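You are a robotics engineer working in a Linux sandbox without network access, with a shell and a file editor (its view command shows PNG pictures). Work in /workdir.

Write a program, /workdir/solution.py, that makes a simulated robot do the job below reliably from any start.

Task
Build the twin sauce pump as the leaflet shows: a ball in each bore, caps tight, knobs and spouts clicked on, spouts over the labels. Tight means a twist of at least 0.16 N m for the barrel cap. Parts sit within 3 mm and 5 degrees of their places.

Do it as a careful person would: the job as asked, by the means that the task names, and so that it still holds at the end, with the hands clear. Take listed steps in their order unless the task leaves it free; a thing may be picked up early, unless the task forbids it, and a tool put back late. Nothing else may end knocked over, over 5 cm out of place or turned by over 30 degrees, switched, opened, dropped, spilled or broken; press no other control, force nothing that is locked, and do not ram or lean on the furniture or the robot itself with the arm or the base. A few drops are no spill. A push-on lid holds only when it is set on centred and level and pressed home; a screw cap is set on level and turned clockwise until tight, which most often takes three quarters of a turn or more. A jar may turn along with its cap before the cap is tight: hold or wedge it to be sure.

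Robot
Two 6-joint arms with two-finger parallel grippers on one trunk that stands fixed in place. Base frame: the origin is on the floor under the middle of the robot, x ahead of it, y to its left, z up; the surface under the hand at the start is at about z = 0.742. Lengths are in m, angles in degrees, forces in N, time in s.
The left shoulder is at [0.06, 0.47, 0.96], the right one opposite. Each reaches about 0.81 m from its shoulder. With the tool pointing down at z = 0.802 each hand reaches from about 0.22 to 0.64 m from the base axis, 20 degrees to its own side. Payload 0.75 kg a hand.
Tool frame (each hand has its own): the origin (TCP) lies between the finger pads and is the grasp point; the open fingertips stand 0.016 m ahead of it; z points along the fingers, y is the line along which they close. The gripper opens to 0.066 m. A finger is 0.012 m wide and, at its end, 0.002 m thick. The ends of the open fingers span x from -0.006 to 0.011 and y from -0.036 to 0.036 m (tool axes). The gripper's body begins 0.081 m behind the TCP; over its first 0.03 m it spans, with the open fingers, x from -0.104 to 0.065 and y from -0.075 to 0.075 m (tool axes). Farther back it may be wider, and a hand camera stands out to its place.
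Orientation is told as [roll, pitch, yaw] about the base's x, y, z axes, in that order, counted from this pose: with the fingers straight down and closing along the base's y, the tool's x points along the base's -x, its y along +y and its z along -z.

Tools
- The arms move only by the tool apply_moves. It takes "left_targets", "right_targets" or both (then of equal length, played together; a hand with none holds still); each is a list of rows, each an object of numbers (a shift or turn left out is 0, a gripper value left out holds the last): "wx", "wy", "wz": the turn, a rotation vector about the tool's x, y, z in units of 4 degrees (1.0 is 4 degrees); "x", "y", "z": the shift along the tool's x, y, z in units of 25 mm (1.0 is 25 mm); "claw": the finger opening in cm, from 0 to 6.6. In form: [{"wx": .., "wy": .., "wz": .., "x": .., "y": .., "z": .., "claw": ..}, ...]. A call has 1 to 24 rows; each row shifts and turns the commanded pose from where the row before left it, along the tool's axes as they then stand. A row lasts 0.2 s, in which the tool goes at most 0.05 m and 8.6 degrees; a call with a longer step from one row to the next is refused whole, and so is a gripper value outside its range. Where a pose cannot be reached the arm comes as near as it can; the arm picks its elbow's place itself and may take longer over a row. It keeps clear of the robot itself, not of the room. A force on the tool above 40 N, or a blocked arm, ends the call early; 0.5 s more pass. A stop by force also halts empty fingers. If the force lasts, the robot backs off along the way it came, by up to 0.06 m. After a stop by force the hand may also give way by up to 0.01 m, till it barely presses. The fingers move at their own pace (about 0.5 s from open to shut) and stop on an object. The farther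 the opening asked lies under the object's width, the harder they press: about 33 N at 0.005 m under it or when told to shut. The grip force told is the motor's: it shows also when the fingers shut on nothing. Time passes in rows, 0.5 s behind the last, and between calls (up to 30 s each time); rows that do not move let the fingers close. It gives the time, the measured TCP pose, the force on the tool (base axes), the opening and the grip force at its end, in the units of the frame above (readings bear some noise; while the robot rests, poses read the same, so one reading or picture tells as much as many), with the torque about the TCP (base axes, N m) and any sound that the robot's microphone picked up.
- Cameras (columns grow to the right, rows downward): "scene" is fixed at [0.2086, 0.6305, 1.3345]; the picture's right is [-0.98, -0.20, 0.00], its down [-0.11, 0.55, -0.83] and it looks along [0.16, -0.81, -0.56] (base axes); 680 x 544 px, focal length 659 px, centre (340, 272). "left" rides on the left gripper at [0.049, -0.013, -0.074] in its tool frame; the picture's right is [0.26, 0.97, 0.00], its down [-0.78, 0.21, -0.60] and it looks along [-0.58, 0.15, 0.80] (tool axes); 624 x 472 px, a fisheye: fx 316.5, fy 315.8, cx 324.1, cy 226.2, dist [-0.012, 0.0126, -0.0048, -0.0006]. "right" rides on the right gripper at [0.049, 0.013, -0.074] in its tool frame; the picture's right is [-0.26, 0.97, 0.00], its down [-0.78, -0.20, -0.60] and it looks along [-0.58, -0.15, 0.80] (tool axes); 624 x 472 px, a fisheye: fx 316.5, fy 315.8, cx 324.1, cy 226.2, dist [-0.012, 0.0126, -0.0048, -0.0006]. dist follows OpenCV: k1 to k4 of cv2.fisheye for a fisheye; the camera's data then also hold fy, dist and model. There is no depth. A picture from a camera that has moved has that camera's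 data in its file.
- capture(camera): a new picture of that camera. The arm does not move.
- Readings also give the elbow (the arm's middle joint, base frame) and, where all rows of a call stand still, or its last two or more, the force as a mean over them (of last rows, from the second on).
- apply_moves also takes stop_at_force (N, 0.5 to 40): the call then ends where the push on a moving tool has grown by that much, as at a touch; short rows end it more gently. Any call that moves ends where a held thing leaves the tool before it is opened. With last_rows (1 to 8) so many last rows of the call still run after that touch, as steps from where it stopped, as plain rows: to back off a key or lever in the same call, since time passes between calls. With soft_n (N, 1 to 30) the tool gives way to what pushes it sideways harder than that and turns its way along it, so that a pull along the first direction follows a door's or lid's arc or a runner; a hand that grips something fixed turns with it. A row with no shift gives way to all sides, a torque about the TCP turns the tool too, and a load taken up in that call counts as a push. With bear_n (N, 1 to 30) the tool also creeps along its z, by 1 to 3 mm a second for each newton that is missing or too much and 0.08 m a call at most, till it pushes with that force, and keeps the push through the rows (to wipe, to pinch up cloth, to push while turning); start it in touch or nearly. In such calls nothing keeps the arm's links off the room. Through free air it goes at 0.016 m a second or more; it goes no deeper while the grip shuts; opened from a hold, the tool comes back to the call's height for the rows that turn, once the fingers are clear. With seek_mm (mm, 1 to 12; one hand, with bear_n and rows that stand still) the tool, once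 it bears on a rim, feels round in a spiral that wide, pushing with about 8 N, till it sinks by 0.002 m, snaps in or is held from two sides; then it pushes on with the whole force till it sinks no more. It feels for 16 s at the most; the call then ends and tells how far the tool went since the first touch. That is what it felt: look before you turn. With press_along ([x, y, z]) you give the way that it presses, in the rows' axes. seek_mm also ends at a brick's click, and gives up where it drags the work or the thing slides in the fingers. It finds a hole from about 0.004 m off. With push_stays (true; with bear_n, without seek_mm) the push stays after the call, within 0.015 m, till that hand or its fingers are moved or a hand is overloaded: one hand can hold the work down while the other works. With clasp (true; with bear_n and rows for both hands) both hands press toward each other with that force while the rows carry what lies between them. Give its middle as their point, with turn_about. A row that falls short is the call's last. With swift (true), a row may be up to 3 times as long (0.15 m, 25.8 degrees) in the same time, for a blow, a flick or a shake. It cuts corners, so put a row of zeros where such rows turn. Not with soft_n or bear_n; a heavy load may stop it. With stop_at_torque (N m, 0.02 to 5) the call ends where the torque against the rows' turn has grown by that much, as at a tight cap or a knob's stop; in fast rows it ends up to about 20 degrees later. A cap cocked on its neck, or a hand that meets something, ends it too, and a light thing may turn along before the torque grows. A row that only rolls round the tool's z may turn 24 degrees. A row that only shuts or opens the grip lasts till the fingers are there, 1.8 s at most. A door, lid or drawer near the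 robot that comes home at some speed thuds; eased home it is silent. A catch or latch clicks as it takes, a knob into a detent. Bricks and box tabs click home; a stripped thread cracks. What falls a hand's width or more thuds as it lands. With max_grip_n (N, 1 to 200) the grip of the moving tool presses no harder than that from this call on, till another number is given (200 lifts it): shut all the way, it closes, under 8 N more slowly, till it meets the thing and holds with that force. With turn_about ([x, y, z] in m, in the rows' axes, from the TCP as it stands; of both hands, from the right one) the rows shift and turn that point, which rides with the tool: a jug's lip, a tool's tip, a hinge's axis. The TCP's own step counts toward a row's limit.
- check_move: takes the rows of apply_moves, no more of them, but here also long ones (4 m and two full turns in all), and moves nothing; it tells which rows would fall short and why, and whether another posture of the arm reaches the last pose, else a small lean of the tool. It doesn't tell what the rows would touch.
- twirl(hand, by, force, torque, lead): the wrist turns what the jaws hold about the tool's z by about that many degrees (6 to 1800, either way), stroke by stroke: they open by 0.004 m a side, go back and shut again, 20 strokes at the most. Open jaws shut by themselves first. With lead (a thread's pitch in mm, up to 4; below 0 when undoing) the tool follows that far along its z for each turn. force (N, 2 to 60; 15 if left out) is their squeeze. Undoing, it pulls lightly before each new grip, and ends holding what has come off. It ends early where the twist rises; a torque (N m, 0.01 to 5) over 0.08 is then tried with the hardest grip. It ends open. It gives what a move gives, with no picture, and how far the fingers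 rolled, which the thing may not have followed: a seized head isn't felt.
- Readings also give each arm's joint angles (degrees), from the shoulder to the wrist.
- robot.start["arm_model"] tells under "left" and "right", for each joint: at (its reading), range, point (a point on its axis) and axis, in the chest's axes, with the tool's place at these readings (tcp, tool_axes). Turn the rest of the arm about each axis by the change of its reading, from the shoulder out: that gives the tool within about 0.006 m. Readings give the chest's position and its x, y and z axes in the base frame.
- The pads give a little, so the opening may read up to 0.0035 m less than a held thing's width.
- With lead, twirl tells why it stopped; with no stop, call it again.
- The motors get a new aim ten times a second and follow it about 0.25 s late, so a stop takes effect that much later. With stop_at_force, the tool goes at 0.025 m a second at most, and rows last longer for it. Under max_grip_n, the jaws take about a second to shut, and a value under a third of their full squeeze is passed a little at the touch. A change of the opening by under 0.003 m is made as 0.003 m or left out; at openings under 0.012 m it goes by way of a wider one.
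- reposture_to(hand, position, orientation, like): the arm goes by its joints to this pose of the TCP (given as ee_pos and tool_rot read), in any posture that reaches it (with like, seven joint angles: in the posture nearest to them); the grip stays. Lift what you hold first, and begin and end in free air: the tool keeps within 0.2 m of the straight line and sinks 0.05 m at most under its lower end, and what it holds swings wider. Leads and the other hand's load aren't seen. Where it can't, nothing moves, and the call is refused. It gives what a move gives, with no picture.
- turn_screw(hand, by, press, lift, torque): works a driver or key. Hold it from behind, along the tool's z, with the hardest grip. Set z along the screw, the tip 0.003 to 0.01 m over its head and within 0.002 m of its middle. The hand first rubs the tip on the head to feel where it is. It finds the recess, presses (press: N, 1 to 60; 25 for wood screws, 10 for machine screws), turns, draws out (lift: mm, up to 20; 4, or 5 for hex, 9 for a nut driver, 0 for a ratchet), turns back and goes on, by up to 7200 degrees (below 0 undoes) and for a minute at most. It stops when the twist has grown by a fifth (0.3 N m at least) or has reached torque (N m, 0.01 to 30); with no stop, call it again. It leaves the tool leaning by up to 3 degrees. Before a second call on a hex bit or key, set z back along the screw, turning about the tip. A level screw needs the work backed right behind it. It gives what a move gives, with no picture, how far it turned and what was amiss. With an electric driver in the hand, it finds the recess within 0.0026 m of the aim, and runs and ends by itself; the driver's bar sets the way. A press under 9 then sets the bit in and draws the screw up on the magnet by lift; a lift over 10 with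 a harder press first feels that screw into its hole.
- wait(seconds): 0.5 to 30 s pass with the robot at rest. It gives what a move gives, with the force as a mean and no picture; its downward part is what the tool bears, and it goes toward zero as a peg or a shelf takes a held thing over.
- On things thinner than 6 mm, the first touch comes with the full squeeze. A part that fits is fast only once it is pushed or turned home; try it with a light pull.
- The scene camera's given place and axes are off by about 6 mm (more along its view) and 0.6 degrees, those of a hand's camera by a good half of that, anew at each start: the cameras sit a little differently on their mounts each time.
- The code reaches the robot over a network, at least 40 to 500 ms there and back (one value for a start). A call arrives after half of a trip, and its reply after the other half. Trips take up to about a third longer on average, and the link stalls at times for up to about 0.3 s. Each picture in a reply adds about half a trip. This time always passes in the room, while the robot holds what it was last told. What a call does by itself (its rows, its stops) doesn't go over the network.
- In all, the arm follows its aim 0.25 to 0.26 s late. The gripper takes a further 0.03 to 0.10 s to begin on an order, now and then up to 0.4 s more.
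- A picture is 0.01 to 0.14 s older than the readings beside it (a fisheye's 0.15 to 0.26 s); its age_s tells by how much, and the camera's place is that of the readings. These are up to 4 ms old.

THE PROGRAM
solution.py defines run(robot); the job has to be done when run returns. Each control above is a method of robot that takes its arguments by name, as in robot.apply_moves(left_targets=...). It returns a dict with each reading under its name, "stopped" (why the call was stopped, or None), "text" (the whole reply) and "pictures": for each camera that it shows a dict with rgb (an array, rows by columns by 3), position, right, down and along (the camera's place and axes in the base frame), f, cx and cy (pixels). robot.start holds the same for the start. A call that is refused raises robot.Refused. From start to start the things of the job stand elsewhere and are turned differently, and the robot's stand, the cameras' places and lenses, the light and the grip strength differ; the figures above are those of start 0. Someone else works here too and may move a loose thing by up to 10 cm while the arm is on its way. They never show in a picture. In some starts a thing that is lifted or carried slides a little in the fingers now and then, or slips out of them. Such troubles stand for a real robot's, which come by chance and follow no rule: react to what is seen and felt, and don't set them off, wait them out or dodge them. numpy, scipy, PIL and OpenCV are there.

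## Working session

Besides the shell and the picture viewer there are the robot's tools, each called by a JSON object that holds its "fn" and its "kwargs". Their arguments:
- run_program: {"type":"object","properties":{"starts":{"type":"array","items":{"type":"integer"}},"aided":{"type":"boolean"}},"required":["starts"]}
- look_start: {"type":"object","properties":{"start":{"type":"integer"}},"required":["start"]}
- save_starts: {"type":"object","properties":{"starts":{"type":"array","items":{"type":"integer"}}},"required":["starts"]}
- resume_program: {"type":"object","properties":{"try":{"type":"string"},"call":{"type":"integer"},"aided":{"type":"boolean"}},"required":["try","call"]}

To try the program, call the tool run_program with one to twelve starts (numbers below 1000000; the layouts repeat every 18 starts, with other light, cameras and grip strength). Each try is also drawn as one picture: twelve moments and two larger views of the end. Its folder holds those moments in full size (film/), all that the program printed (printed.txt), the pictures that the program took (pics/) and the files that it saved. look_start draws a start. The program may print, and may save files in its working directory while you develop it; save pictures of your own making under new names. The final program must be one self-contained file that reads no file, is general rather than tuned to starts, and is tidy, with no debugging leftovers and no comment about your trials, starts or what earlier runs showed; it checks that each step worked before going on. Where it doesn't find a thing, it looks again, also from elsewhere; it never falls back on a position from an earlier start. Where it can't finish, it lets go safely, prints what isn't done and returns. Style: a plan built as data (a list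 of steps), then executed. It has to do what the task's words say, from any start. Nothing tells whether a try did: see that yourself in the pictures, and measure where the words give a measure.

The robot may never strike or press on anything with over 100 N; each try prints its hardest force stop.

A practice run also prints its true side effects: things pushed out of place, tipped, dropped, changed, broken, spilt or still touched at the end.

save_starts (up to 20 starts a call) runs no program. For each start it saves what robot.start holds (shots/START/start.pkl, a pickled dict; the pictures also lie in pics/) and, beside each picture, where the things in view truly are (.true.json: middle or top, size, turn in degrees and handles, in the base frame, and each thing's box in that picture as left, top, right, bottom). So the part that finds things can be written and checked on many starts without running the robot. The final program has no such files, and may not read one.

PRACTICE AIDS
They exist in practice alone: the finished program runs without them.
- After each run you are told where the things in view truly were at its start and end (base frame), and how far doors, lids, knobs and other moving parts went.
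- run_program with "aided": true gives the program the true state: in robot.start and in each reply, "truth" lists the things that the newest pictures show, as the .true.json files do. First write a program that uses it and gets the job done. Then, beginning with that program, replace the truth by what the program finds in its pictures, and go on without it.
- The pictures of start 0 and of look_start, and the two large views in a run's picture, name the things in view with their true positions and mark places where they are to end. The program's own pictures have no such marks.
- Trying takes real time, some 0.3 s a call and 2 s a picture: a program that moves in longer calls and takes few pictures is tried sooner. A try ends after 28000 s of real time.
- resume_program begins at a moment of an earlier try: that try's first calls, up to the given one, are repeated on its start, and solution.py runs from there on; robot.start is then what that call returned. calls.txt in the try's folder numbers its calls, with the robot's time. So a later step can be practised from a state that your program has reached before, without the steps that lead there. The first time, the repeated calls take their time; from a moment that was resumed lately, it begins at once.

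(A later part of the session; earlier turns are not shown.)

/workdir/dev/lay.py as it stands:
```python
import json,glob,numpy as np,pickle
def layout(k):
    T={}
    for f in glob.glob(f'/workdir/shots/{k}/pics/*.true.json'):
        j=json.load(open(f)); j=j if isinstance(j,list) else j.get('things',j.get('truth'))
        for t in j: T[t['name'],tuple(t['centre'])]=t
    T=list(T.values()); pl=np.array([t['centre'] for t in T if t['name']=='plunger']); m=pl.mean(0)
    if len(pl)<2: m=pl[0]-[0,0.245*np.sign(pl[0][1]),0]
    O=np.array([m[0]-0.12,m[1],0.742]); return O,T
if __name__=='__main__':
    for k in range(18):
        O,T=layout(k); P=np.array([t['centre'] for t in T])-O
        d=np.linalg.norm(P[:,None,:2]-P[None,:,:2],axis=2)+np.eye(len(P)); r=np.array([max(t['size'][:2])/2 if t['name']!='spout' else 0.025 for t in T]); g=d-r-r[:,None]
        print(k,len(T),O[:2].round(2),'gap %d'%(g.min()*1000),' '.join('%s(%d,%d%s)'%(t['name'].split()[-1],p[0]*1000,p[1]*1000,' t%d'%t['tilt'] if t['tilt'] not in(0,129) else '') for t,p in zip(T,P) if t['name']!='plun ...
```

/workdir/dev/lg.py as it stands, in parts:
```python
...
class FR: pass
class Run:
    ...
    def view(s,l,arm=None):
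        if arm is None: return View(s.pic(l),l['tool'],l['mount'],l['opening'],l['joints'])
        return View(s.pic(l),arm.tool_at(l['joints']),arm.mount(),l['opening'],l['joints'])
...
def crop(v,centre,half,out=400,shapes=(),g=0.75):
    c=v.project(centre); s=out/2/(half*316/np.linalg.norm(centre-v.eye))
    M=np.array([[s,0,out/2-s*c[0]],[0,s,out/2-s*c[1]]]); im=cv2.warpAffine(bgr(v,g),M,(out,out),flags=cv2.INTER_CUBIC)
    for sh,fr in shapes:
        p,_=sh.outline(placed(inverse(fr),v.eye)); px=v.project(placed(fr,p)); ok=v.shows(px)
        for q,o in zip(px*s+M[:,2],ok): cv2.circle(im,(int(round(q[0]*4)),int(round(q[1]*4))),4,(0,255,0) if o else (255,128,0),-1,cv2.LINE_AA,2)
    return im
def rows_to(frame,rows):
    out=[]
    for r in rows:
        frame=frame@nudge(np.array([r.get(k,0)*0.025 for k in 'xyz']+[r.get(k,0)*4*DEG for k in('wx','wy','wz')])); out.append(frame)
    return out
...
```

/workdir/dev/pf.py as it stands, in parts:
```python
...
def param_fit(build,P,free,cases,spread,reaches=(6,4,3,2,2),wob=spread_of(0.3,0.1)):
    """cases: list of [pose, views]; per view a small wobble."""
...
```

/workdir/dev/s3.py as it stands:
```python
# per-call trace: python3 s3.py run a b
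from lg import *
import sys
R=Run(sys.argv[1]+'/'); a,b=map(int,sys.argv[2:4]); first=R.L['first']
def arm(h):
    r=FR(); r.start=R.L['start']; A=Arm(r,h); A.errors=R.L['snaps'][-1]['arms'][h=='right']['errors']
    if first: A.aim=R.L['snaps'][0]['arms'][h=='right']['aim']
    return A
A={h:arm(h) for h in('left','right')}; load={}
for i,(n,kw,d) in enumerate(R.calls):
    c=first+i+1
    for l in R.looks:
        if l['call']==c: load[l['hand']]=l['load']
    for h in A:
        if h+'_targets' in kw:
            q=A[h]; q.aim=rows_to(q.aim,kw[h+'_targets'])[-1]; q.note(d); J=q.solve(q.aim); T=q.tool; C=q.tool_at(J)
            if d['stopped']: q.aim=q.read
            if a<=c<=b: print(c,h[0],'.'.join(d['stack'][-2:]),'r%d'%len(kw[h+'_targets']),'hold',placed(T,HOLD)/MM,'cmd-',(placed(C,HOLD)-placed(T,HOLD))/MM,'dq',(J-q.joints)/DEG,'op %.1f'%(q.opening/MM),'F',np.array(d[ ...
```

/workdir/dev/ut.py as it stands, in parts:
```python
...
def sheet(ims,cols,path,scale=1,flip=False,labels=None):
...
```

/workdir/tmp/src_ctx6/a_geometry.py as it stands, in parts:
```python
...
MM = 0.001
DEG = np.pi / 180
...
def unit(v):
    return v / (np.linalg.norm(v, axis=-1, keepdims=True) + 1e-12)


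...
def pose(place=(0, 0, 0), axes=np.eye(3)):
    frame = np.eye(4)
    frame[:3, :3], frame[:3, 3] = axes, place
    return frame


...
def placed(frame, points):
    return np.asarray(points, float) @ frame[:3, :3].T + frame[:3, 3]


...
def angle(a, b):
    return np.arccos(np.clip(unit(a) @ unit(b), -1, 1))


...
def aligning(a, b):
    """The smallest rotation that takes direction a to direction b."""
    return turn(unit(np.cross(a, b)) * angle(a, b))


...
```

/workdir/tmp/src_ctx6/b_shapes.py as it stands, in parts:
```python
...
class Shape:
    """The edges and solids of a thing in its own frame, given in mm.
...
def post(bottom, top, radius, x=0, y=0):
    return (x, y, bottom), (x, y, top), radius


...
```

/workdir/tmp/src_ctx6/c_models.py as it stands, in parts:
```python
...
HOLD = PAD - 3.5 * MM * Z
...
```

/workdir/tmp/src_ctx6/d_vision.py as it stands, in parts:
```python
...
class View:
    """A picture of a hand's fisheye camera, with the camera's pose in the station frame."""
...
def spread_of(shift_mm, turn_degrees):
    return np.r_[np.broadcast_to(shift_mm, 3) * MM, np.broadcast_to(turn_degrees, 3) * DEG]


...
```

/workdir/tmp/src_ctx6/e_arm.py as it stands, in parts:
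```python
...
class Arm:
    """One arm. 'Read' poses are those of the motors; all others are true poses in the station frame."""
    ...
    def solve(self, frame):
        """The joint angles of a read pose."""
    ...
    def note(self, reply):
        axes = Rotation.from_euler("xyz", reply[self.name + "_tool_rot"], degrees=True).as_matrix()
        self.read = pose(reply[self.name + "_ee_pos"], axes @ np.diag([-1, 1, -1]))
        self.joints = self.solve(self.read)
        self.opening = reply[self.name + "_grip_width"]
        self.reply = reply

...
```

View /workdir/tmp/a.png

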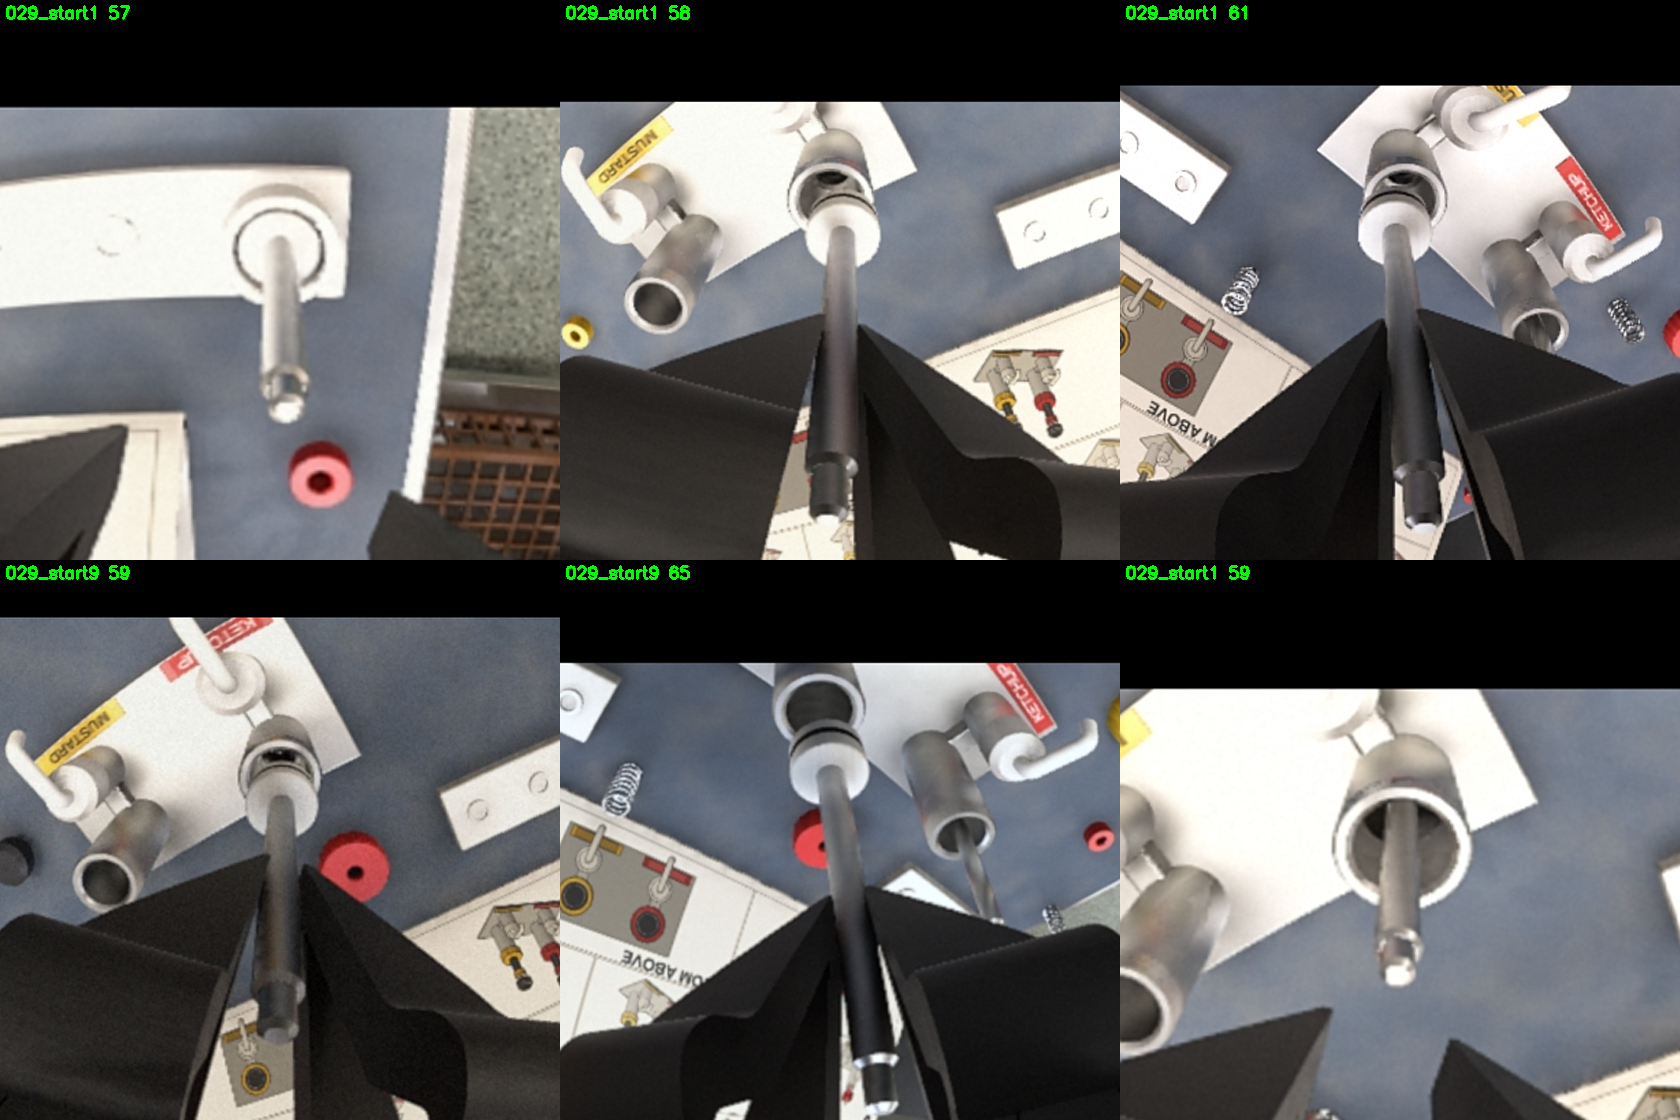

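```bash
cd /workdir/dev && cat > t51.py <<'E'
from lg import *
import sys
ims=[];lab=[];ims2=[]
for n,s in (('029_start1',58),('029_start1',61),('029_start9',59),('029_start9',65),('029_start9',66)):
    R=Run(n+'/'); l=[l for l in R.looks if l['shot']==s][0]; v=R.view(l); O,_=lay.layout(int(n.split('start')[1]))
    f=max([f for f in R.L['fits'] if f['shot']==s and f['name']=='plunger'],key=lambda f:f['match'])
    ims.append(crop(v,placed(f['pose'],[0,0,0.012]),0.022,360,[],g=1.0)); lab.append('%s %d'%(n,s))
    ims2.append(crop(v,placed(f['pose'],[0,0,0.113]),0.012,360,[],g=0.6))
    t=min([t for t in l['truth'] if t['name']=='plunger'],key=lambda t:-t['centre'][2]); print((np.array(t['centre'])-O)/MM,t['foot_top_z'],t['tilt'],v.eye/MM, np.linalg.norm(v.eye-f['pose'][:3,3])/MM)
ut.sheet(ims+ims2,5,'/workdir/tmp/a.png',labels=lab+lab)
E
python3 t51.py
```

```text
[ 26.  53. 166.] [0.847, 0.97] 2 [-26.3  83.  260.4] 163.83160834198264
[ 25. -53. 169.] [0.849, 0.972] 2 [-15.9 -97.6 260.3] 161.3285934034456
[ 23.  50. 170.] [0.851, 0.973] 1 [-21.4  75.  276.3] 170.36069572556582
[ 24. -48. 171.] [0.852, 0.974] 1 [ -29.3 -113.   250.6] 163.92771458214833
[ 25. -49. 169.] [0.849, 0.972] 2 [ -26.6 -114.1  247.5] 163.01914151236286
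```

View /workdir/tmp/a.png

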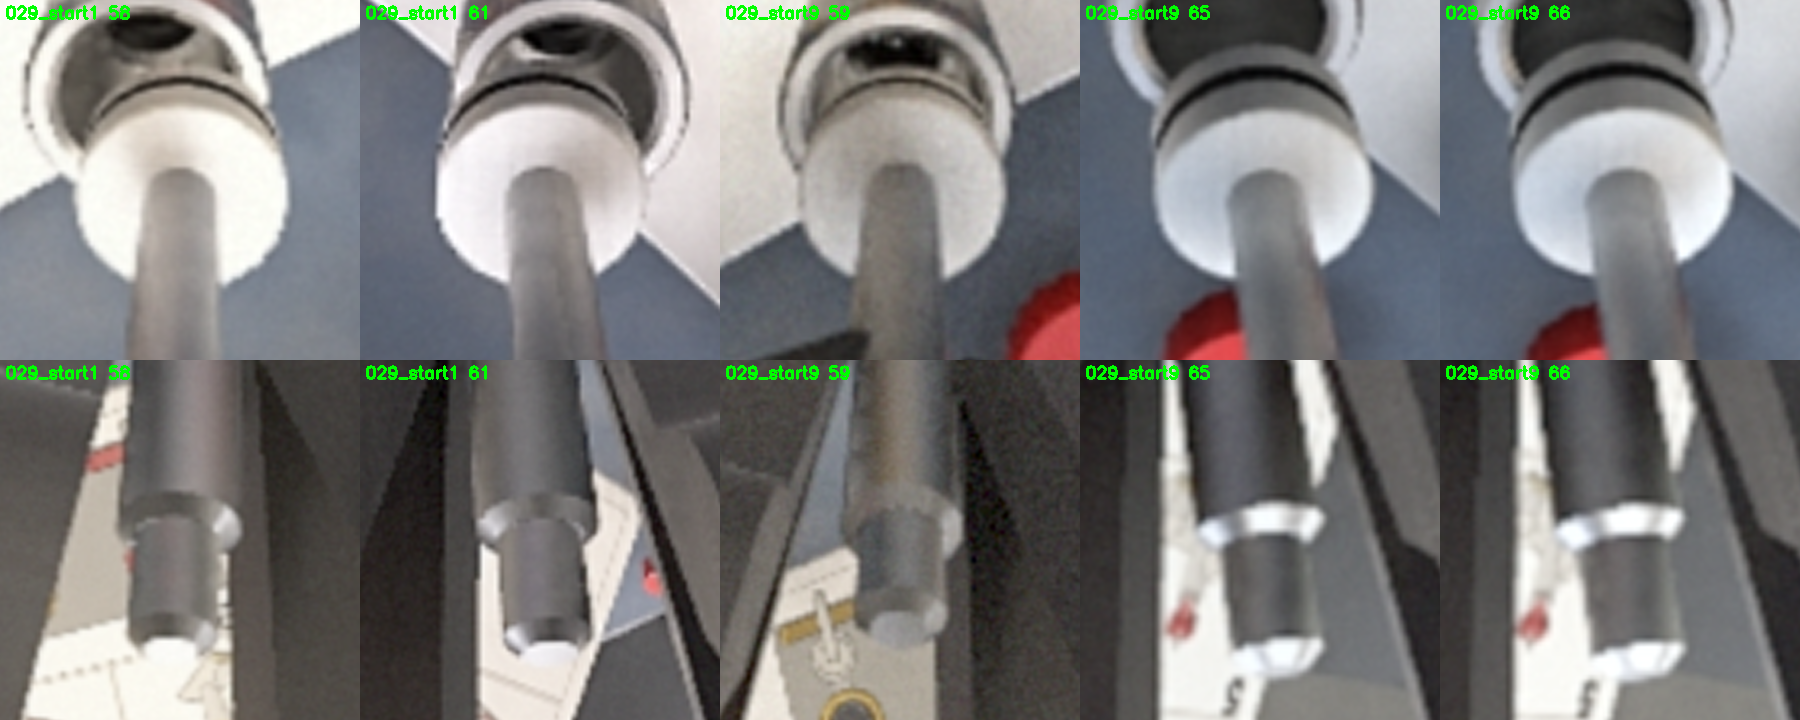

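```bash
cd /workdir/dev && cat > t52.py <<'E'
from lg import *
from pf import *
import sys
C=[]
for n,ss in (('029_start1',(58,61,62,63,64)),('029_start9',(59,60,61,65,66))):
    R=Run(n+'/'); O,_=lay.layout(int(n.split('start')[1]))
    for s in ss:
        l=[l for l in R.looks if l['shot']==s][0]; v=R.view(l)
        t=min([t for t in l['truth'] if t['name']=='plunger'],key=lambda t:-t['centre'][2]); c=np.array(t['centre'])-O; c[2]=(c[2]+sum(t['foot_top_z'])/2-O[2])/2
        f=max([f for f in R.L['fits'] if f['shot']==s and f['name']=='plunger'],key=lambda f:f['match'])
        C.append((c,v,f['pose'],t['tilt'],l))
pickle.dump([(c,dict(v.picture),v.tool,l['mount'],v.opening,p,t,l['load']) for c,v,p,t,l in C],open('../tmp/plg.pkl','wb'))
def build(P,sp):
    z=lambda h:h-61
    return Shape([(0,0,z(P['zt']),P['rt']),(0,0,z(P['zt']),P['rr']+0.01),(0,0,z(P['o1']),P['rt']),(0,0,z(P['o2']),P['rt']),(0,0,z(P['zb']),P['rt'])],
       tubes=[post(z(P['zb']),z(P['zt']),P['rt']),post(z(P['zt']),z(112),P['rr'])],spacing=sp)
for zt in (18,20,22):
  for dz in ((6,8.5),(7.5,10)):
    P=dict(zt=zt,rt=12.1,rr=4,o1=zt-dz[0],o2=zt-dz[1],zb=zt-15)
    cases=[]
    for c,v,p,t,l in C:
        # tilt so that the piston top lies on the ray of the fitted one
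        top=placed(p,[0,0,0.016]); ray=unit(top-v.eye); q=v.eye+ray*(c[2]-(61-zt)*MM-v.eye[2])/ray[2]
        cases.append([pose(c,aligning(Z,c-q)),[v]])
    P,W=param_fit(build,P,list(P),cases,spread_of((0.15,0.15,0.1),(2,2,0.01)),reaches=(3,2,2,2),wob=spread_of(0.1,0.02))
    print('  tilt',np.array([angle(k[0][:3,2],Z)/DEG for k in cases]),[x[3] for x in C],'dc',np.mean([k[0][:3,3]-x[0] for k,x in zip(cases,C)],0)/MM)
E
python3 t52.py
```

```text
zt=20.83(0.35) rt=12.20(0.04) rr=4.30(0.02) o1=14.30(0.41) o2=10.86(0.45) zb=5.39(0.53) match 0.81
  tilt [2.2 3.2 3.6 5.9 4.5 1.8 2.8 5.  1.8 3.7] [2, 2, 2, 4, 3, 1, 2, 3, 1, 2] dc [ 0.1 -0.1  0. ]
zt=20.79(0.35) rt=12.20(0.04) rr=4.30(0.02) o1=14.25(0.41) o2=10.81(0.45) zb=5.34(0.54) match 0.80
  tilt [2.1 3.2 3.6 5.9 4.5 1.8 2.8 4.9 1.7 3.7] [2, 2, 2, 4, 3, 1, 2, 3, 1, 2] dc [ 0.1 -0.   0. ]
zt=21.02(0.34) rt=12.19(0.03) rr=4.30(0.02) o1=14.54(0.41) o2=11.11(0.44) zb=5.68(0.52) match 0.80
  tilt [2.2 3.3 3.7 6.  4.6 1.9 2.9 5.1 1.9 3.8] [2, 2, 2, 4, 3, 1, 2, 3, 1, 2] dc [ 0.1 -0.1  0. ]
zt=21.25(0.34) rt=12.18(0.03) rr=4.29(0.02) o1=11.47(0.43) o2=11.45(0.43) zb=6.05(0.51) match 0.81
  tilt [2.4 3.4 3.9 6.2 4.8 2.1 3.1 5.2 2.1 4.1] [2, 2, 2, 4, 3, 1, 2, 3, 1, 2] dc [ 0.1 -0.   0. ]
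zt=21.18(0.34) rt=12.18(0.03) rr=4.29(0.02) o1=14.72(0.40) o2=11.32(0.44) zb=5.93(0.51) match 0.81
  tilt [2.3 3.4 3.8 6.1 4.7 2.  3.  5.2 2.  4. ] [2, 2, 2, 4, 3, 1, 2, 3, 1, 2] dc [ 0.1 -0.   0. ]
zt=21.59(0.15) rt=12.16(0.02) rr=4.29(0.02) o1=12.19(1.48) o2=11.82(1.48) zb=6.60(0.23) match 0.81
  tilt [2.5 3.6 4.1 6.5 5.  2.2 3.3 5.4 2.4 4.4] [2, 2, 2, 4, 3, 1, 2, 3, 1, 2] dc [ 0.1 -0.  -0. ]
```

```bash
cd /workdir/dev && cat > t53.py <<'E'
from lg import *
from pf import *
C=[]
for c,pic,tool,mount,op,p,t,load in pickle.load(open('../tmp/plg.pkl','rb')):
    v=View(pic,tool,mount,op); m=v.clear.astype(np.uint8)
    top=2*c-placed(p,[0,0,0]); 
    C.append((c,v,p,t,load))
def build(P,sp):
    z=lambda h:h-61
    return Shape([(0,0,z(P['zt']),P['rt']),(0,0,z(P['zt']),P['rr']+0.01),(0,0,z(P['o1']),P['rt']),(0,0,z(P['o2']),P['rt']),(0,0,z(P['zb']),P['rt']),
       (0,0,z(P['zs']),P['rr']),(0,0,z(P['ze']),P['re']),(0,0,z(122),P['rx'])],
       tubes=[post(z(P['zb']),z(P['zt']),P['rt']),post(z(P['zt']),z(P['zs']),P['rr']),post(z(P['zs']+1),z(P['ze']),P['re'])],spacing=sp)
P=dict(zt=19,rt=12.2,rr=4.1,o1=13,o2=10,zb=4,zs=112,ze=121,re=2.8,rx=1.9)
cases=[]
for c,v,p,t,l in C:
    v.clear[:]=True
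    top=placed(p,[0,0,0.016]); ray=unit(top-v.eye); q=v.eye+ray*(c[2]-(61-P['zt'])*MM-v.eye[2])/ray[2]
    fr=pose(c,aligning(Z,c-q))
    cases.append([fr,[v]])
P,W=param_fit(build,P,list(P),cases,spread_of((0.15,0.15,0.1),(2,2,0.01)),reaches=(8,6,4,3,2,2,2),wob=spread_of(0.1,0.02))
print('  tilt',np.array([angle(k[0][:3,2],Z)/DEG for k in cases]),[x[3] for x in C],'dc',np.mean([k[0][:3,3]-x[0] for k,x in zip(cases,C)],0)/MM)
print(np.array([k[0][:3,3]-x[0] for k,x in zip(cases,C)]).T/MM)
sh=build(P,1.5); ims=[];ims2=[]
for k in (0,1,5,8,9):
    fr,(v,)=cases[k]
    ims.append(crop(v,placed(fr,[0,0,-0.049]),0.022,360,[(sh,fr)],g=1.0));ims2.append(crop(v,placed(fr,[0,0,0.052]),0.012,360,[(sh,fr)],g=0.6))
ut.sheet(ims+ims2,5,'/workdir/tmp/a.png')
E
python3 t53.py
```

```text
zt=18.35(0.13) rt=12.50(0.03) rr=4.37(0.01) o1=11.38(0.18) o2=7.65(1.68) zb=7.62(1.68) zs=111.76(0.06) ze=120.77(0.06) re=3.04(0.02) rx=1.94(0.05) match 0.75
  tilt [1.5 2.  2.  3.8 2.7 1.8 2.9 4.8 1.  1. ] [2, 2, 2, 4, 3, 1, 2, 3, 1, 2] dc [ 0.1  0.  -0. ]
[[ 0.1  0.4  0.5  0.2  0.3 -0.  -0.2 -0.   0.  -0. ]
 [ 0.4 -0.3 -0.1 -0.3 -0.2 -0.   0.1  0.5  0.3  0.1]
 [-0.1 -0.   0.1 -0.   0.   0.1  0.1  0.1 -0.  -0.3]]
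```

View /workdir/tmp/a.png

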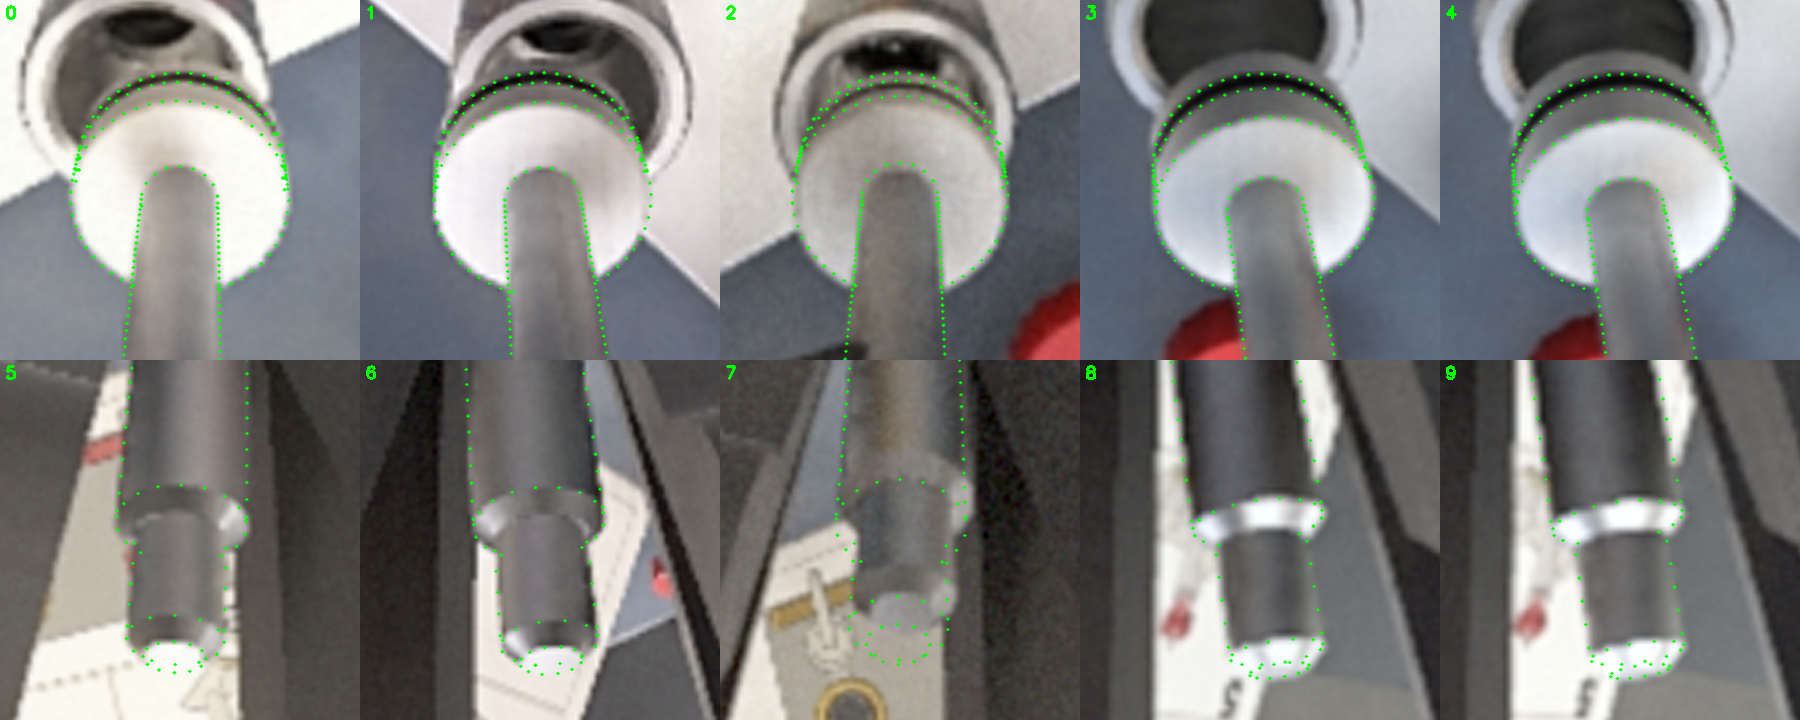

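```bash
cd /workdir/dev && python3 s4.py 029_start1,029_start3,029_start9 5 6 | cut -c1-330
```

```text
029_start1 47 left spout y-axis [0.3 1. ] lean 0 (1.8,0.2,56.9) (1.8,0.5,52.2) t(-0.6,-0.4,51.4) t(-0.9,0.4,51.4) t(0.1,-0.6,52.2) t(0.3,-0.2,52.2) (-0.6,0.1,48.6) (-0.3,-0.3,43.2) (-0.3,-0.3,39.4)
029_start1 55 right spout y-axis [0. 1.] lean 0 (-0.7,0.3,53.7) (-0.4,0.6,52.4) t(-0.3,0.2,52.2) (-0.6,-0.2,45.8) (-0.6,-0.2,44.0) (-0.4,-0.2,39.4)
029_start3 48 left spout y-axis [0.3 1. ] lean 1 (1.7,-2.1,55.5) (1.5,-2.1,51.4) t(0.0,0.0,51.2) (1.5,-1.1,49.5) (2.5,-0.7,47.3) (4.0,-1.0,45.2) (4.0,-1.1,45.2) (3.8,-1.0,44.9)
029_start3 49 left spout y-axis [0.3 1. ] lean 1 (-0.7,0.6,55.7) (-0.7,0.9,50.8) t(-0.6,0.8,50.3) t(0.1,0.2,50.8) (1.0,-1.9,50.0) (1.9,-3.3,49.7) (0.6,-1.6,49.5)
029_start3 50 left spout y-axis [0.3 1. ] lean 15 (2.8,-0.6,55.1) (3.0,-0.3,53.2) (2.7,-0.1,52.0) t(2.2,-0.1,51.6) t(1.5,0.4,51.6) (2.0,-0.8,49.8) (3.4,-1.4,48.5) (5.9,-2.7,45.6) (8.9,-2.7,41.4) (8.9,-2.7,41.4) (9.0,-2.8,41.3) (9.4,-2.9,41.1) (9.5,-3.0,41.0) (9.5,-3.0,41.1) (9.4,-3.0,40.9)
029_start9 49 left spout y-axis [0.3 1. ] lean 2 (1.6,1.1,55.9) (1.6,1.1,52.3) t(0.1,-0.6,51.4) t(-0.0,-0.6,51.3) t(0.5,0.1,51.3) (0.3,0.4,47.2) (-0.1,0.3,42.1) (0.0,0.2,40.4)
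029_start9 55 left spout y-axis [0.3 1. ] lean 1 (1.7,1.4,56.5) (1.2,1.8,51.2) t(0.4,0.7,50.8) t(-0.6,-0.3,50.6) t(-0.5,-0.3,50.6) t(1.0,0.6,50.8) t(-0.1,-0.3,50.9) (0.5,-1.1,49.2) (1.7,-1.2,48.1) (3.1,-1.0,45.0) (3.4,-1.2,44.8) (3.3,-1.2,44.7)
029_start9 56 left spout y-axis [0.3 1. ] lean 1 (-2.5,-1.0,56.3) (-2.5,-0.9,51.1) t(0.1,1.3,51.5) t(0.4,-0.2,51.2) (-0.1,-0.1,48.1) (-0.3,-0.1,43.0) (0.0,-0.2,39.8)
```

```bash
cd /workdir/dev && python3 - <<'E'
from lg import *
for n,s in(('029_start3',48),('029_start9',55),('029_start1',47)):
    R=Run(n+'/'); print(n,[l['call'] for l in R.looks if l['shot']==s])
E
sed -i 's/^import sys$/import sys/' s3.py; cat > s5.py <<'E'
# joint-level trace: python3 s5.py run a b
from lg import *
import sys
np.set_printoptions(precision=2,suppress=True,linewidth=220)
R=Run(sys.argv[1]+'/'); a,b=map(int,sys.argv[2:4]); first=R.L['first']
def arm(h):
    r=FR(); r.start=R.L['start']; A=Arm(r,h); A.errors=R.L['snaps'][-1]['arms'][h=='right']['errors']
    if first: A.aim=R.L['snaps'][0]['arms'][h=='right']['aim']
    return A
A={h:arm(h) for h in('left','right')}; P={}
for i,(n,kw,d) in enumerate(R.calls):
    c=first+i+1
    for h in A:
        if h+'_targets' in kw:
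            q=A[h]; J0=q.solve(q.aim); q0=q.joints.copy(); q.aim=rows_to(q.aim,kw[h+'_targets'])[-1]; q.note(d); J=q.solve(q.aim); T=q.tool
            if d['stopped'] or 'out of reach' in d.get('text',''): q.aim=q.read
            if a<=c<=b: print(c,d['stack'][-1][:5],'r%d'%len(kw[h+'_targets']),(placed(T,HOLD)/MM).round(1),'dcmd',(J-J0)/DEG,'dq',(q.joints-q0)/DEG,'lag',(J-q.joints)/DEG)
E
```

```text
029_start3 [229]
029_start9 [327]
029_start1 [227]
```

```bash
cd /workdir/dev && python3 s5.py 029_start3 228 238; echo; python3 s5.py 029_start9 326 339; echo; python3 s5.py 029_start1 228 236
```

```text
228 go r13 [-24.1  53.3  83.1] dcmd [ -4.12  15.26 -28.33  -0.36  14.65 -45.51] dq [ -4.25  13.91 -28.44  -0.08  15.14 -45.51] lag [-0.19  0.3  -0.02  0.07 -0.42 -0.41]
230 appro r2 [-20.3  48.   88.7] dcmd [ 0.05  0.05 -1.42  0.31  0.59  0.35] dq [-0.01  0.05 -1.29  0.06  0.24 -0.02] lag [-0.14  0.31 -0.15  0.32 -0.07 -0.04]
231 lower r3 [-19.8  48.5  75.2] dcmd [ 0.05  1.19  1.3  -0.   -2.05  0.01] dq [ 0.03  1.08  0.87  0.13 -2.04  0.28] lag [-0.12  0.42  0.27  0.19 -0.07 -0.31]
232 lower r2 [-19.2  47.9  68.8] dcmd [ 0.02  0.63  0.3  -0.   -0.93  0.01] dq [-0.02  0.68  0.11  0.09 -0.86 -0.1 ] lag [-0.08  0.36  0.47  0.1  -0.14 -0.21]
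233 lower r2 [-19.4  47.9  64.7] dcmd [ 0.01  0.34  0.15 -0.   -0.48  0.  ] dq [ 0.01  0.41  0.11 -0.06 -0.44  0.01] lag [-0.08  0.29  0.51  0.16 -0.18 -0.22]
234 trim r4 [-20.8  49.9  64.4] dcmd [-0.   -0.36 -0.15 -0.01  0.52 -0.14] dq [-0.02  0.06 -0.05  0.06  0.69  0.08] lag [-0.05 -0.13  0.41  0.09 -0.35 -0.43]
235 lower r2 [-19.4  48.8  62.7] dcmd [ 0.02  0.83  0.34 -0.   -0.66  0.04] dq [ 0.04  0.11  0.14  0.05 -0.76 -0.01] lag [-0.08  0.59  0.6   0.04 -0.26 -0.38]
236 lower r2 [-18.4  49.2  60.5] dcmd [ 0.    0.48  0.17 -0.   -0.65  0.04] dq [ 0.13  0.16  0.17  0.   -0.48  0.1 ] lag [-0.2   0.91  0.6   0.04 -0.43 -0.45]
237 lower r2 [-17.   49.   58.4] dcmd [ 0.    0.49  0.15 -0.   -0.65  0.04] dq [ 0.09  0.23  0.03  0.07 -0.47 -0.06] lag [-0.29  1.18  0.73 -0.03 -0.61 -0.35]
238 lower r2 [-17.   48.9  58.4] dcmd [ 0.    0.46  0.13 -0.   -0.59  0.03] dq [-0.01  0.01 -0.03 -0.    0.01 -0.01] lag [-0.29  1.63  0.88 -0.03 -1.21 -0.31]

326 go r24 [-20.4 -48.4  80.2] dcmd [-27.18  38.23 -65.75   0.11  29.16   7.89] dq [-26.98  37.62 -67.01   0.08  30.33   8.72] lag [-0.17 -0.48  0.88 -0.64 -0.71  0.04]
328 appro r2 [-20.  -47.8  80. ] dcmd [ 0.42 -0.28 -1.12 -0.89  1.    0.36] dq [ 0.44  0.08 -0.1  -0.96  0.17  0.27] lag [-0.19 -0.84 -0.15 -0.57  0.12  0.14]
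329 lower r3 [-19.5 -48.4  76.9] dcmd [-0.01  0.73  1.13 -0.   -1.42  0.01] dq [-0.01  0.05  0.54  0.02 -1.08 -0.01] lag [-0.19 -0.15  0.45 -0.59 -0.22  0.16]
330 lower r2 [-19.3 -48.4  69.7] dcmd [-0.01  0.64  0.39 -0.   -1.03  0.01] dq [ 0.02  0.62  0.31 -0.01 -0.93  0.04] lag [-0.22 -0.14  0.53 -0.59 -0.32  0.13]
331 lower r2 [-19.7 -48.1  64.4] dcmd [-0.    0.35  0.19 -0.   -0.54  0.  ] dq [-0.02  0.45  0.24  0.01 -0.55 -0.01] lag [-0.2  -0.24  0.48 -0.6  -0.31  0.14]
332 trim r4 [-20.4 -49.2  64. ] dcmd [ 0.   -0.36 -0.15 -0.46 -0.13  0.17] dq [ 0.01 -0.02  0.12 -0.4  -0.27  0.36] lag [-0.22 -0.58  0.21 -0.66 -0.16 -0.05]
333 trim r4 [-21.4 -50.1  63.8] dcmd [ 0.   -0.18 -0.08 -0.17 -0.05  0.06] dq [-0.03  0.06 -0.06 -0.31  0.03 -0.21] lag [-0.19 -0.82  0.2  -0.51 -0.23  0.23]
334 trim r4 [-21.3 -50.1  63.8] dcmd [ 0.   -0.09 -0.04  0.14 -0.02  0.19] dq [ 0.03 -0.02  0.05 -0.07 -0.07  0.46] lag [-0.22 -0.88  0.11 -0.3  -0.18 -0.05]
335 trim r4 [-19.9 -49.3  64. ] dcmd [-0.   -0.04 -0.02  0.13 -0.01 -0.13] dq [-0.02  0.03 -0.11  0.53  0.09 -0.52] lag [-0.2  -0.96  0.2  -0.7  -0.28  0.35]
336 trim r4 [-21.  -50.1  64.1] dcmd [ 0.   -0.02 -0.01 -0.25  0.04  0.26] dq [-0.01 -0.03  0.04 -0.38 -0.03  0.53] lag [-0.19 -0.96  0.16 -0.57 -0.21  0.07]
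337 lower r2 [-20.4 -50.8  62.4] dcmd [-0.01  1.13  0.5  -0.   -0.65  0.03] dq [ 0.01  0.23 -0.09 -0.02 -0.28  0.02] lag [-0.21 -0.06  0.76 -0.56 -0.58  0.08]
338 lower r2 [-19.2 -50.8  61.3] dcmd [-0.01  0.44  0.19 -0.   -0.64  0.03] dq [ 0.1   0.03  0.16 -0.04 -0.47  0.02] lag [-0.31  0.35  0.79 -0.52 -0.74  0.08]
339 lower r2 [-17.8 -50.7  58.2] dcmd [-0.01  0.45  0.18 -0.   -0.63  0.03] dq [ 0.11  0.36 -0.05  0.06 -0.39 -0.01] lag [-0.43  0.44  1.02 -0.59 -0.98  0.11]

228 appro r2 [-19.2  51.1  85.8] dcmd [-0.19  1.55 -1.05  0.1   0.54 -0.17] dq [-0.01 -0.03  0.04 -0.03 -0.15  0.01] lag [-0.09  0.12 -0.64 -0.04  0.5  -0.09]
229 lower r3 [-18.5  49.9  77.8] dcmd [-0.05  1.01  1.27 -0.01 -1.84  0.01] dq [-0.03  0.6   0.53  0.03 -1.58 -0.16] lag [-0.11  0.53  0.09 -0.09  0.25  0.08]
230 lower r3 [-18.5  49.9  69.7] dcmd [-0.03  0.72  0.39 -0.   -1.11  0.01] dq [ 0.    0.69  0.41 -0.03 -1.09  0.07] lag [-0.14  0.57  0.07 -0.06  0.23  0.01]
231 lower r2 [-18.6  50.2  65. ] dcmd [-0.02  0.38  0.18 -0.   -0.56  0.  ] dq [ 0.    0.47  0.09  0.01 -0.42  0.02] lag [-0.16  0.48  0.16 -0.08  0.08 -0.01]
232 trim r4 [-20.8  49.3  64.1] dcmd [ 0.   -0.36 -0.15 -0.37  0.15  0.09] dq [-0.14 -0.02  0.21 -0.31 -0.13  0.29] lag [-0.02  0.14 -0.2  -0.14  0.36 -0.21]
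233 trim r4 [-21.1  50.1  64.2] dcmd [ 0.   -0.18 -0.08  0.17  0.   -0.21] dq [-0.01 -0.04  0.07  0.13  0.15 -0.37] lag [-0.01 -0.   -0.34 -0.1   0.22 -0.05]
234 trim r4 [-20.2  49.1  65. ] dcmd [ 0.   -0.09 -0.04  0.09 -0.18  0.06] dq [-0.    0.05 -0.26  0.03  0.    0.18] lag [-0.01 -0.14 -0.11 -0.04  0.04 -0.16]
235 trim r4 [-20.   49.5  65. ] dcmd [ 0.   -0.04 -0.02  0.07  0.12 -0.09] dq [-0.02 -0.07  0.12  0.15 -0.08 -0.07] lag [ 0.01 -0.12 -0.26 -0.12  0.24 -0.18]
236 lower r2 [-20.9  49.8  61.4] dcmd [-0.02  1.13  0.47 -0.   -0.64  0.03] dq [-0.05  0.17  0.43 -0.01 -0.61 -0.11] lag [ 0.04  0.84 -0.22 -0.11  0.21 -0.04]
```

```bash
cd /workdir/dev && python3 s2.py 029_start1 5 6 | cut -c1-250; python3 s2.py 029_start9 5 6 | cut -c1-250
```

```text
43 c174 r 5 take spout m0.77/0.77/0.59/0.58 n168 at [-116.2  -80.    25.1] tilt 129.3 yaw -57 d(0.4,0.4) err [-0.5  0.1  1.3] true tilt 129 turn 28.0
44 c190 r 5 hover spout m0.88/0.87 n110 at [-126.2  -52.1   48.1] tilt 53.5 yaw 65 d(0.3,0.6) err [ 1.  -0.7  0.1] true tilt 54 turn -17.0 | pump m1.00 n37 [0.8 1.3 0. ] y0.2
45 c208 l 5 take spout m0.90/0.61/0.50/0.55/0.88 n112 at [-127.3  -52.4    0.5] tilt 0.4 yaw 31 d(0.7,1.1) err [ 0.1 -0.   0.3] true tilt 0 turn -59.0
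46 c211 l 5 take spout m0.86/0.87/0.59/0.63/0.82 n120 at [-127.3  -52.1    0.5] tilt 1.1 yaw 31 d(0.8,1.7) err [-0.1  0.   0.1] true tilt 0 turn -59.0
47 c227 l 5 hover spout m0.71/0.74 n87 at [-19.4  51.6  72.6] tilt 0.1 yaw -0 d(1.0,0.5) err [ 1.  -0.4 -0.5] true tilt 0 turn -90.0 | pump m0.89 n306 [ 0.5 -0.4  0.2] y-0.1
48 c246 l 5 check pump m0.91 n372 [ 0.6 -0.  -0. ] y-0.0 | spout m0.77 n120 at [-20.5  50.   37.5] tilt 0.1 yaw -0 d(0.5,0.4) err [ 0.9  0.1 -1.6] true tilt 0 turn -90.0
49 c251 r 6 take spout m0.80/0.80/0.44/0.37 n162 at [-127.2 -209.6   25.1] tilt 129.1 yaw 96 d(0.9,2.9) err [ 1.3 -0.   1.3] true tilt 129 turn 180.0
50 c265 r 6 hover spout m0.78/0.80 n95 at [ -55.5 -224.9   56.1] tilt 128.4 yaw -94 d(0.8,1.1) err [-0.2 -0.1  0.6] true tilt 129 turn -11.0 | pump m0.64 n36 [0.5 0.1 0. ] y-0.2
51 c277 r 6 take spout m0.78/0.77/0.77/0.23 n126 at [ -54.1 -224.1   24.4] tilt 128.8 yaw -95 d(1.8,0.4) err [ 0.5 -0.7  0.8] true tilt 129 turn -11.0
52 c292 r 6 hover spout m0.80/0.79 n82 at [ -66.9 -231.8   47.6] tilt 53.8 yaw 139 d(0.6,0.4) err [ 1.   0.9 -0.4] true tilt 54 turn 58.0 | pump m0.00 n0 [ 0.6 -0.   0. ] y-0.0
53 c310 r 6 take spout m0.96/0.64/0.59/0.61/0.95 n119 at [ -65.7 -235.3    0.4] tilt 0.7 yaw 105 d(1.5,0.7) err [0.1 0.3 0.1] true tilt 0 turn 15.0
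54 c313 r 6 take spout m0.92/0.91/0.66/0.59/0.90 n119 at [ -66.2 -235.4    0.5] tilt 0.4 yaw 105 d(0.7,0.5) err [-0.3  0.3  0.3] true tilt 0 turn 15.0
55 c328 r 6 hover spout m0.47/0.57 n86 at [-18.8 -51.5  72. ] tilt 2.0 yaw -3 d(1.2,3.3) err [ 0.  -1.3 -0.6] true tilt 1 turn -99.0 | pump m0.87 n296 [0.3 0.4 0.4] y0.1
56 c344 r 6 check pump m0.90 n356 [0.3 0.3 0.5] y-0.1 | spout m0.55 n119 at [-21.1 -49.7  38.3] tilt 0.2 yaw -1 d(0.4,0.5) err [ 0.4 -3.6 -0.8] true tilt 0 turn -104.0
43 c180 l 5 take spout m0.81/0.81/0.71/0.36 n162 at [-129.3  243.3   24.7] tilt 129.0 yaw 171 d(1.5,3.3) err [-0.   0.9  1. ] true tilt 129 turn -105.0
44 c195 l 5 hover spout m0.78/0.78 n98 at [-130.3  205.1   56.4] tilt 129.1 yaw -65 d(0.7,0.5) err [-0.4 -0.7 -0.3] true tilt 129 turn 18.0 | pump m0.83 n35 [-0.   1.2 -0. ] y0.2
45 c207 l 5 take spout m0.84/0.84/0.86/0.60 n91 at [-128.   204.9   24.4] tilt 129.9 yaw -66 d(2.9,9.1) err [0.9 0.2 0.9] true tilt 129 turn 20.0
46 c224 l 5 hover spout m0.80/0.78 n88 at [-111.7  236.6   47.9] tilt 52.4 yaw 65 d(0.5,0.9) err [ 0.6 -0.6 -0.1] true tilt 53 turn -22.0 | pump m0.00 n0 [0.2 0.1 0. ] y0.0
47 c239 l 5 take spout m0.91/0.66/0.59/0.55/0.89 n110 at [-109.8  228.8    0.2] tilt 0.2 yaw 34 d(1.7,4.1) err [ 1.  -0.4  0.1] true tilt 0 turn -56.0
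48 c242 l 5 take spout m0.86/0.86/0.61/0.61/0.87 n120 at [-110.1  228.7    0.2] tilt 0.0 yaw 34 d(0.1,0.1) err [ 0.8 -0.6  0.1] true tilt 0 turn -56.0
49 c256 l 5 hover spout m0.73/0.78 n86 at [-21.3  54.1  68. ] tilt 1.1 yaw -0 d(1.3,1.0) err [ 0.1 -0.2 -1.2] true tilt 1 turn -90.0 | pump m0.88 n318 [ 0.3 -0.1  0.1] y-0.0
50 c274 l 5 check pump m0.92 n386 [ 0.3 -0.1 -0.1] y-0.1 | spout m0.81 n120 at [-20.7  49.8  37.1] tilt 0.0 yaw 0 d(0.9,0.3) err [ 0.6 -0.2 -2.1] true tilt 0 turn -89.0
51 c277 l 6 take spout m0.86/0.86/0.86/0.82 n131 at [-106.3 -141.3   24.4] tilt 127.8 yaw 6 d(1.3,3.6) err [0.3 0.3 0.9] true tilt 129 turn 89.0
52 c292 l 6 hover spout m0.83/0.86 n83 at [-99.4 236.4  46.4] tilt 56.3 yaw 64 d(1.0,0.9) err [ 0.7 -0.3 -0.4] true tilt 57 turn -9.0 | pump m0.00 n0 [ 0.3 -0.1  0. ] y-0.1
53 c308 l 6 take spout m0.89/0.63/0.66/0.55/0.89 n111 at [-95.8 244.7   0.3] tilt 0.0 yaw 35 d(0.1,0.1) err [0.2 0.3 0.1] true tilt 0 turn -55.0
54 c311 l 6 take spout m0.84/0.86/0.61/0.62/0.85 n120 at [-95.5 244.8   0.3] tilt 1.1 yaw 35 d(1.2,5.3) err [ 0.2  0.1 -0.1] true tilt 0 turn -55.0
55 c327 l 6 hover spout m0.76/0.75 n87 at [-20.2 -48.3  67. ] tilt 0.9 yaw -0 d(1.1,0.7) err [-0.  -0.5 -0.3] true tilt 1 turn -90.0 | pump m0.90 n343 [ 0.2 -0.   0.4] y0.0
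56 c345 l 6 hover spout m0.31/0.70 n79 at [-22.8 -50.2  74.4] tilt 14.8 yaw 2 d(3.4,14.9) err [ 0.2  0.3 -0.8] true tilt 15 turn -89.0 | pump m0.91 n347 [-0.1  0.2  0.4] y-0.4
57 c361 l 6 check pump m0.92 n450 [-0.6  0.3  0.1] y-0.5 | spout m0.79 n121 at [-21.9 -49.5  36.9] tilt 0.4 yaw 0 d(1.1,0.7) err [ 0.5  0.3 -2.2] true tilt 0 turn -90.0
```

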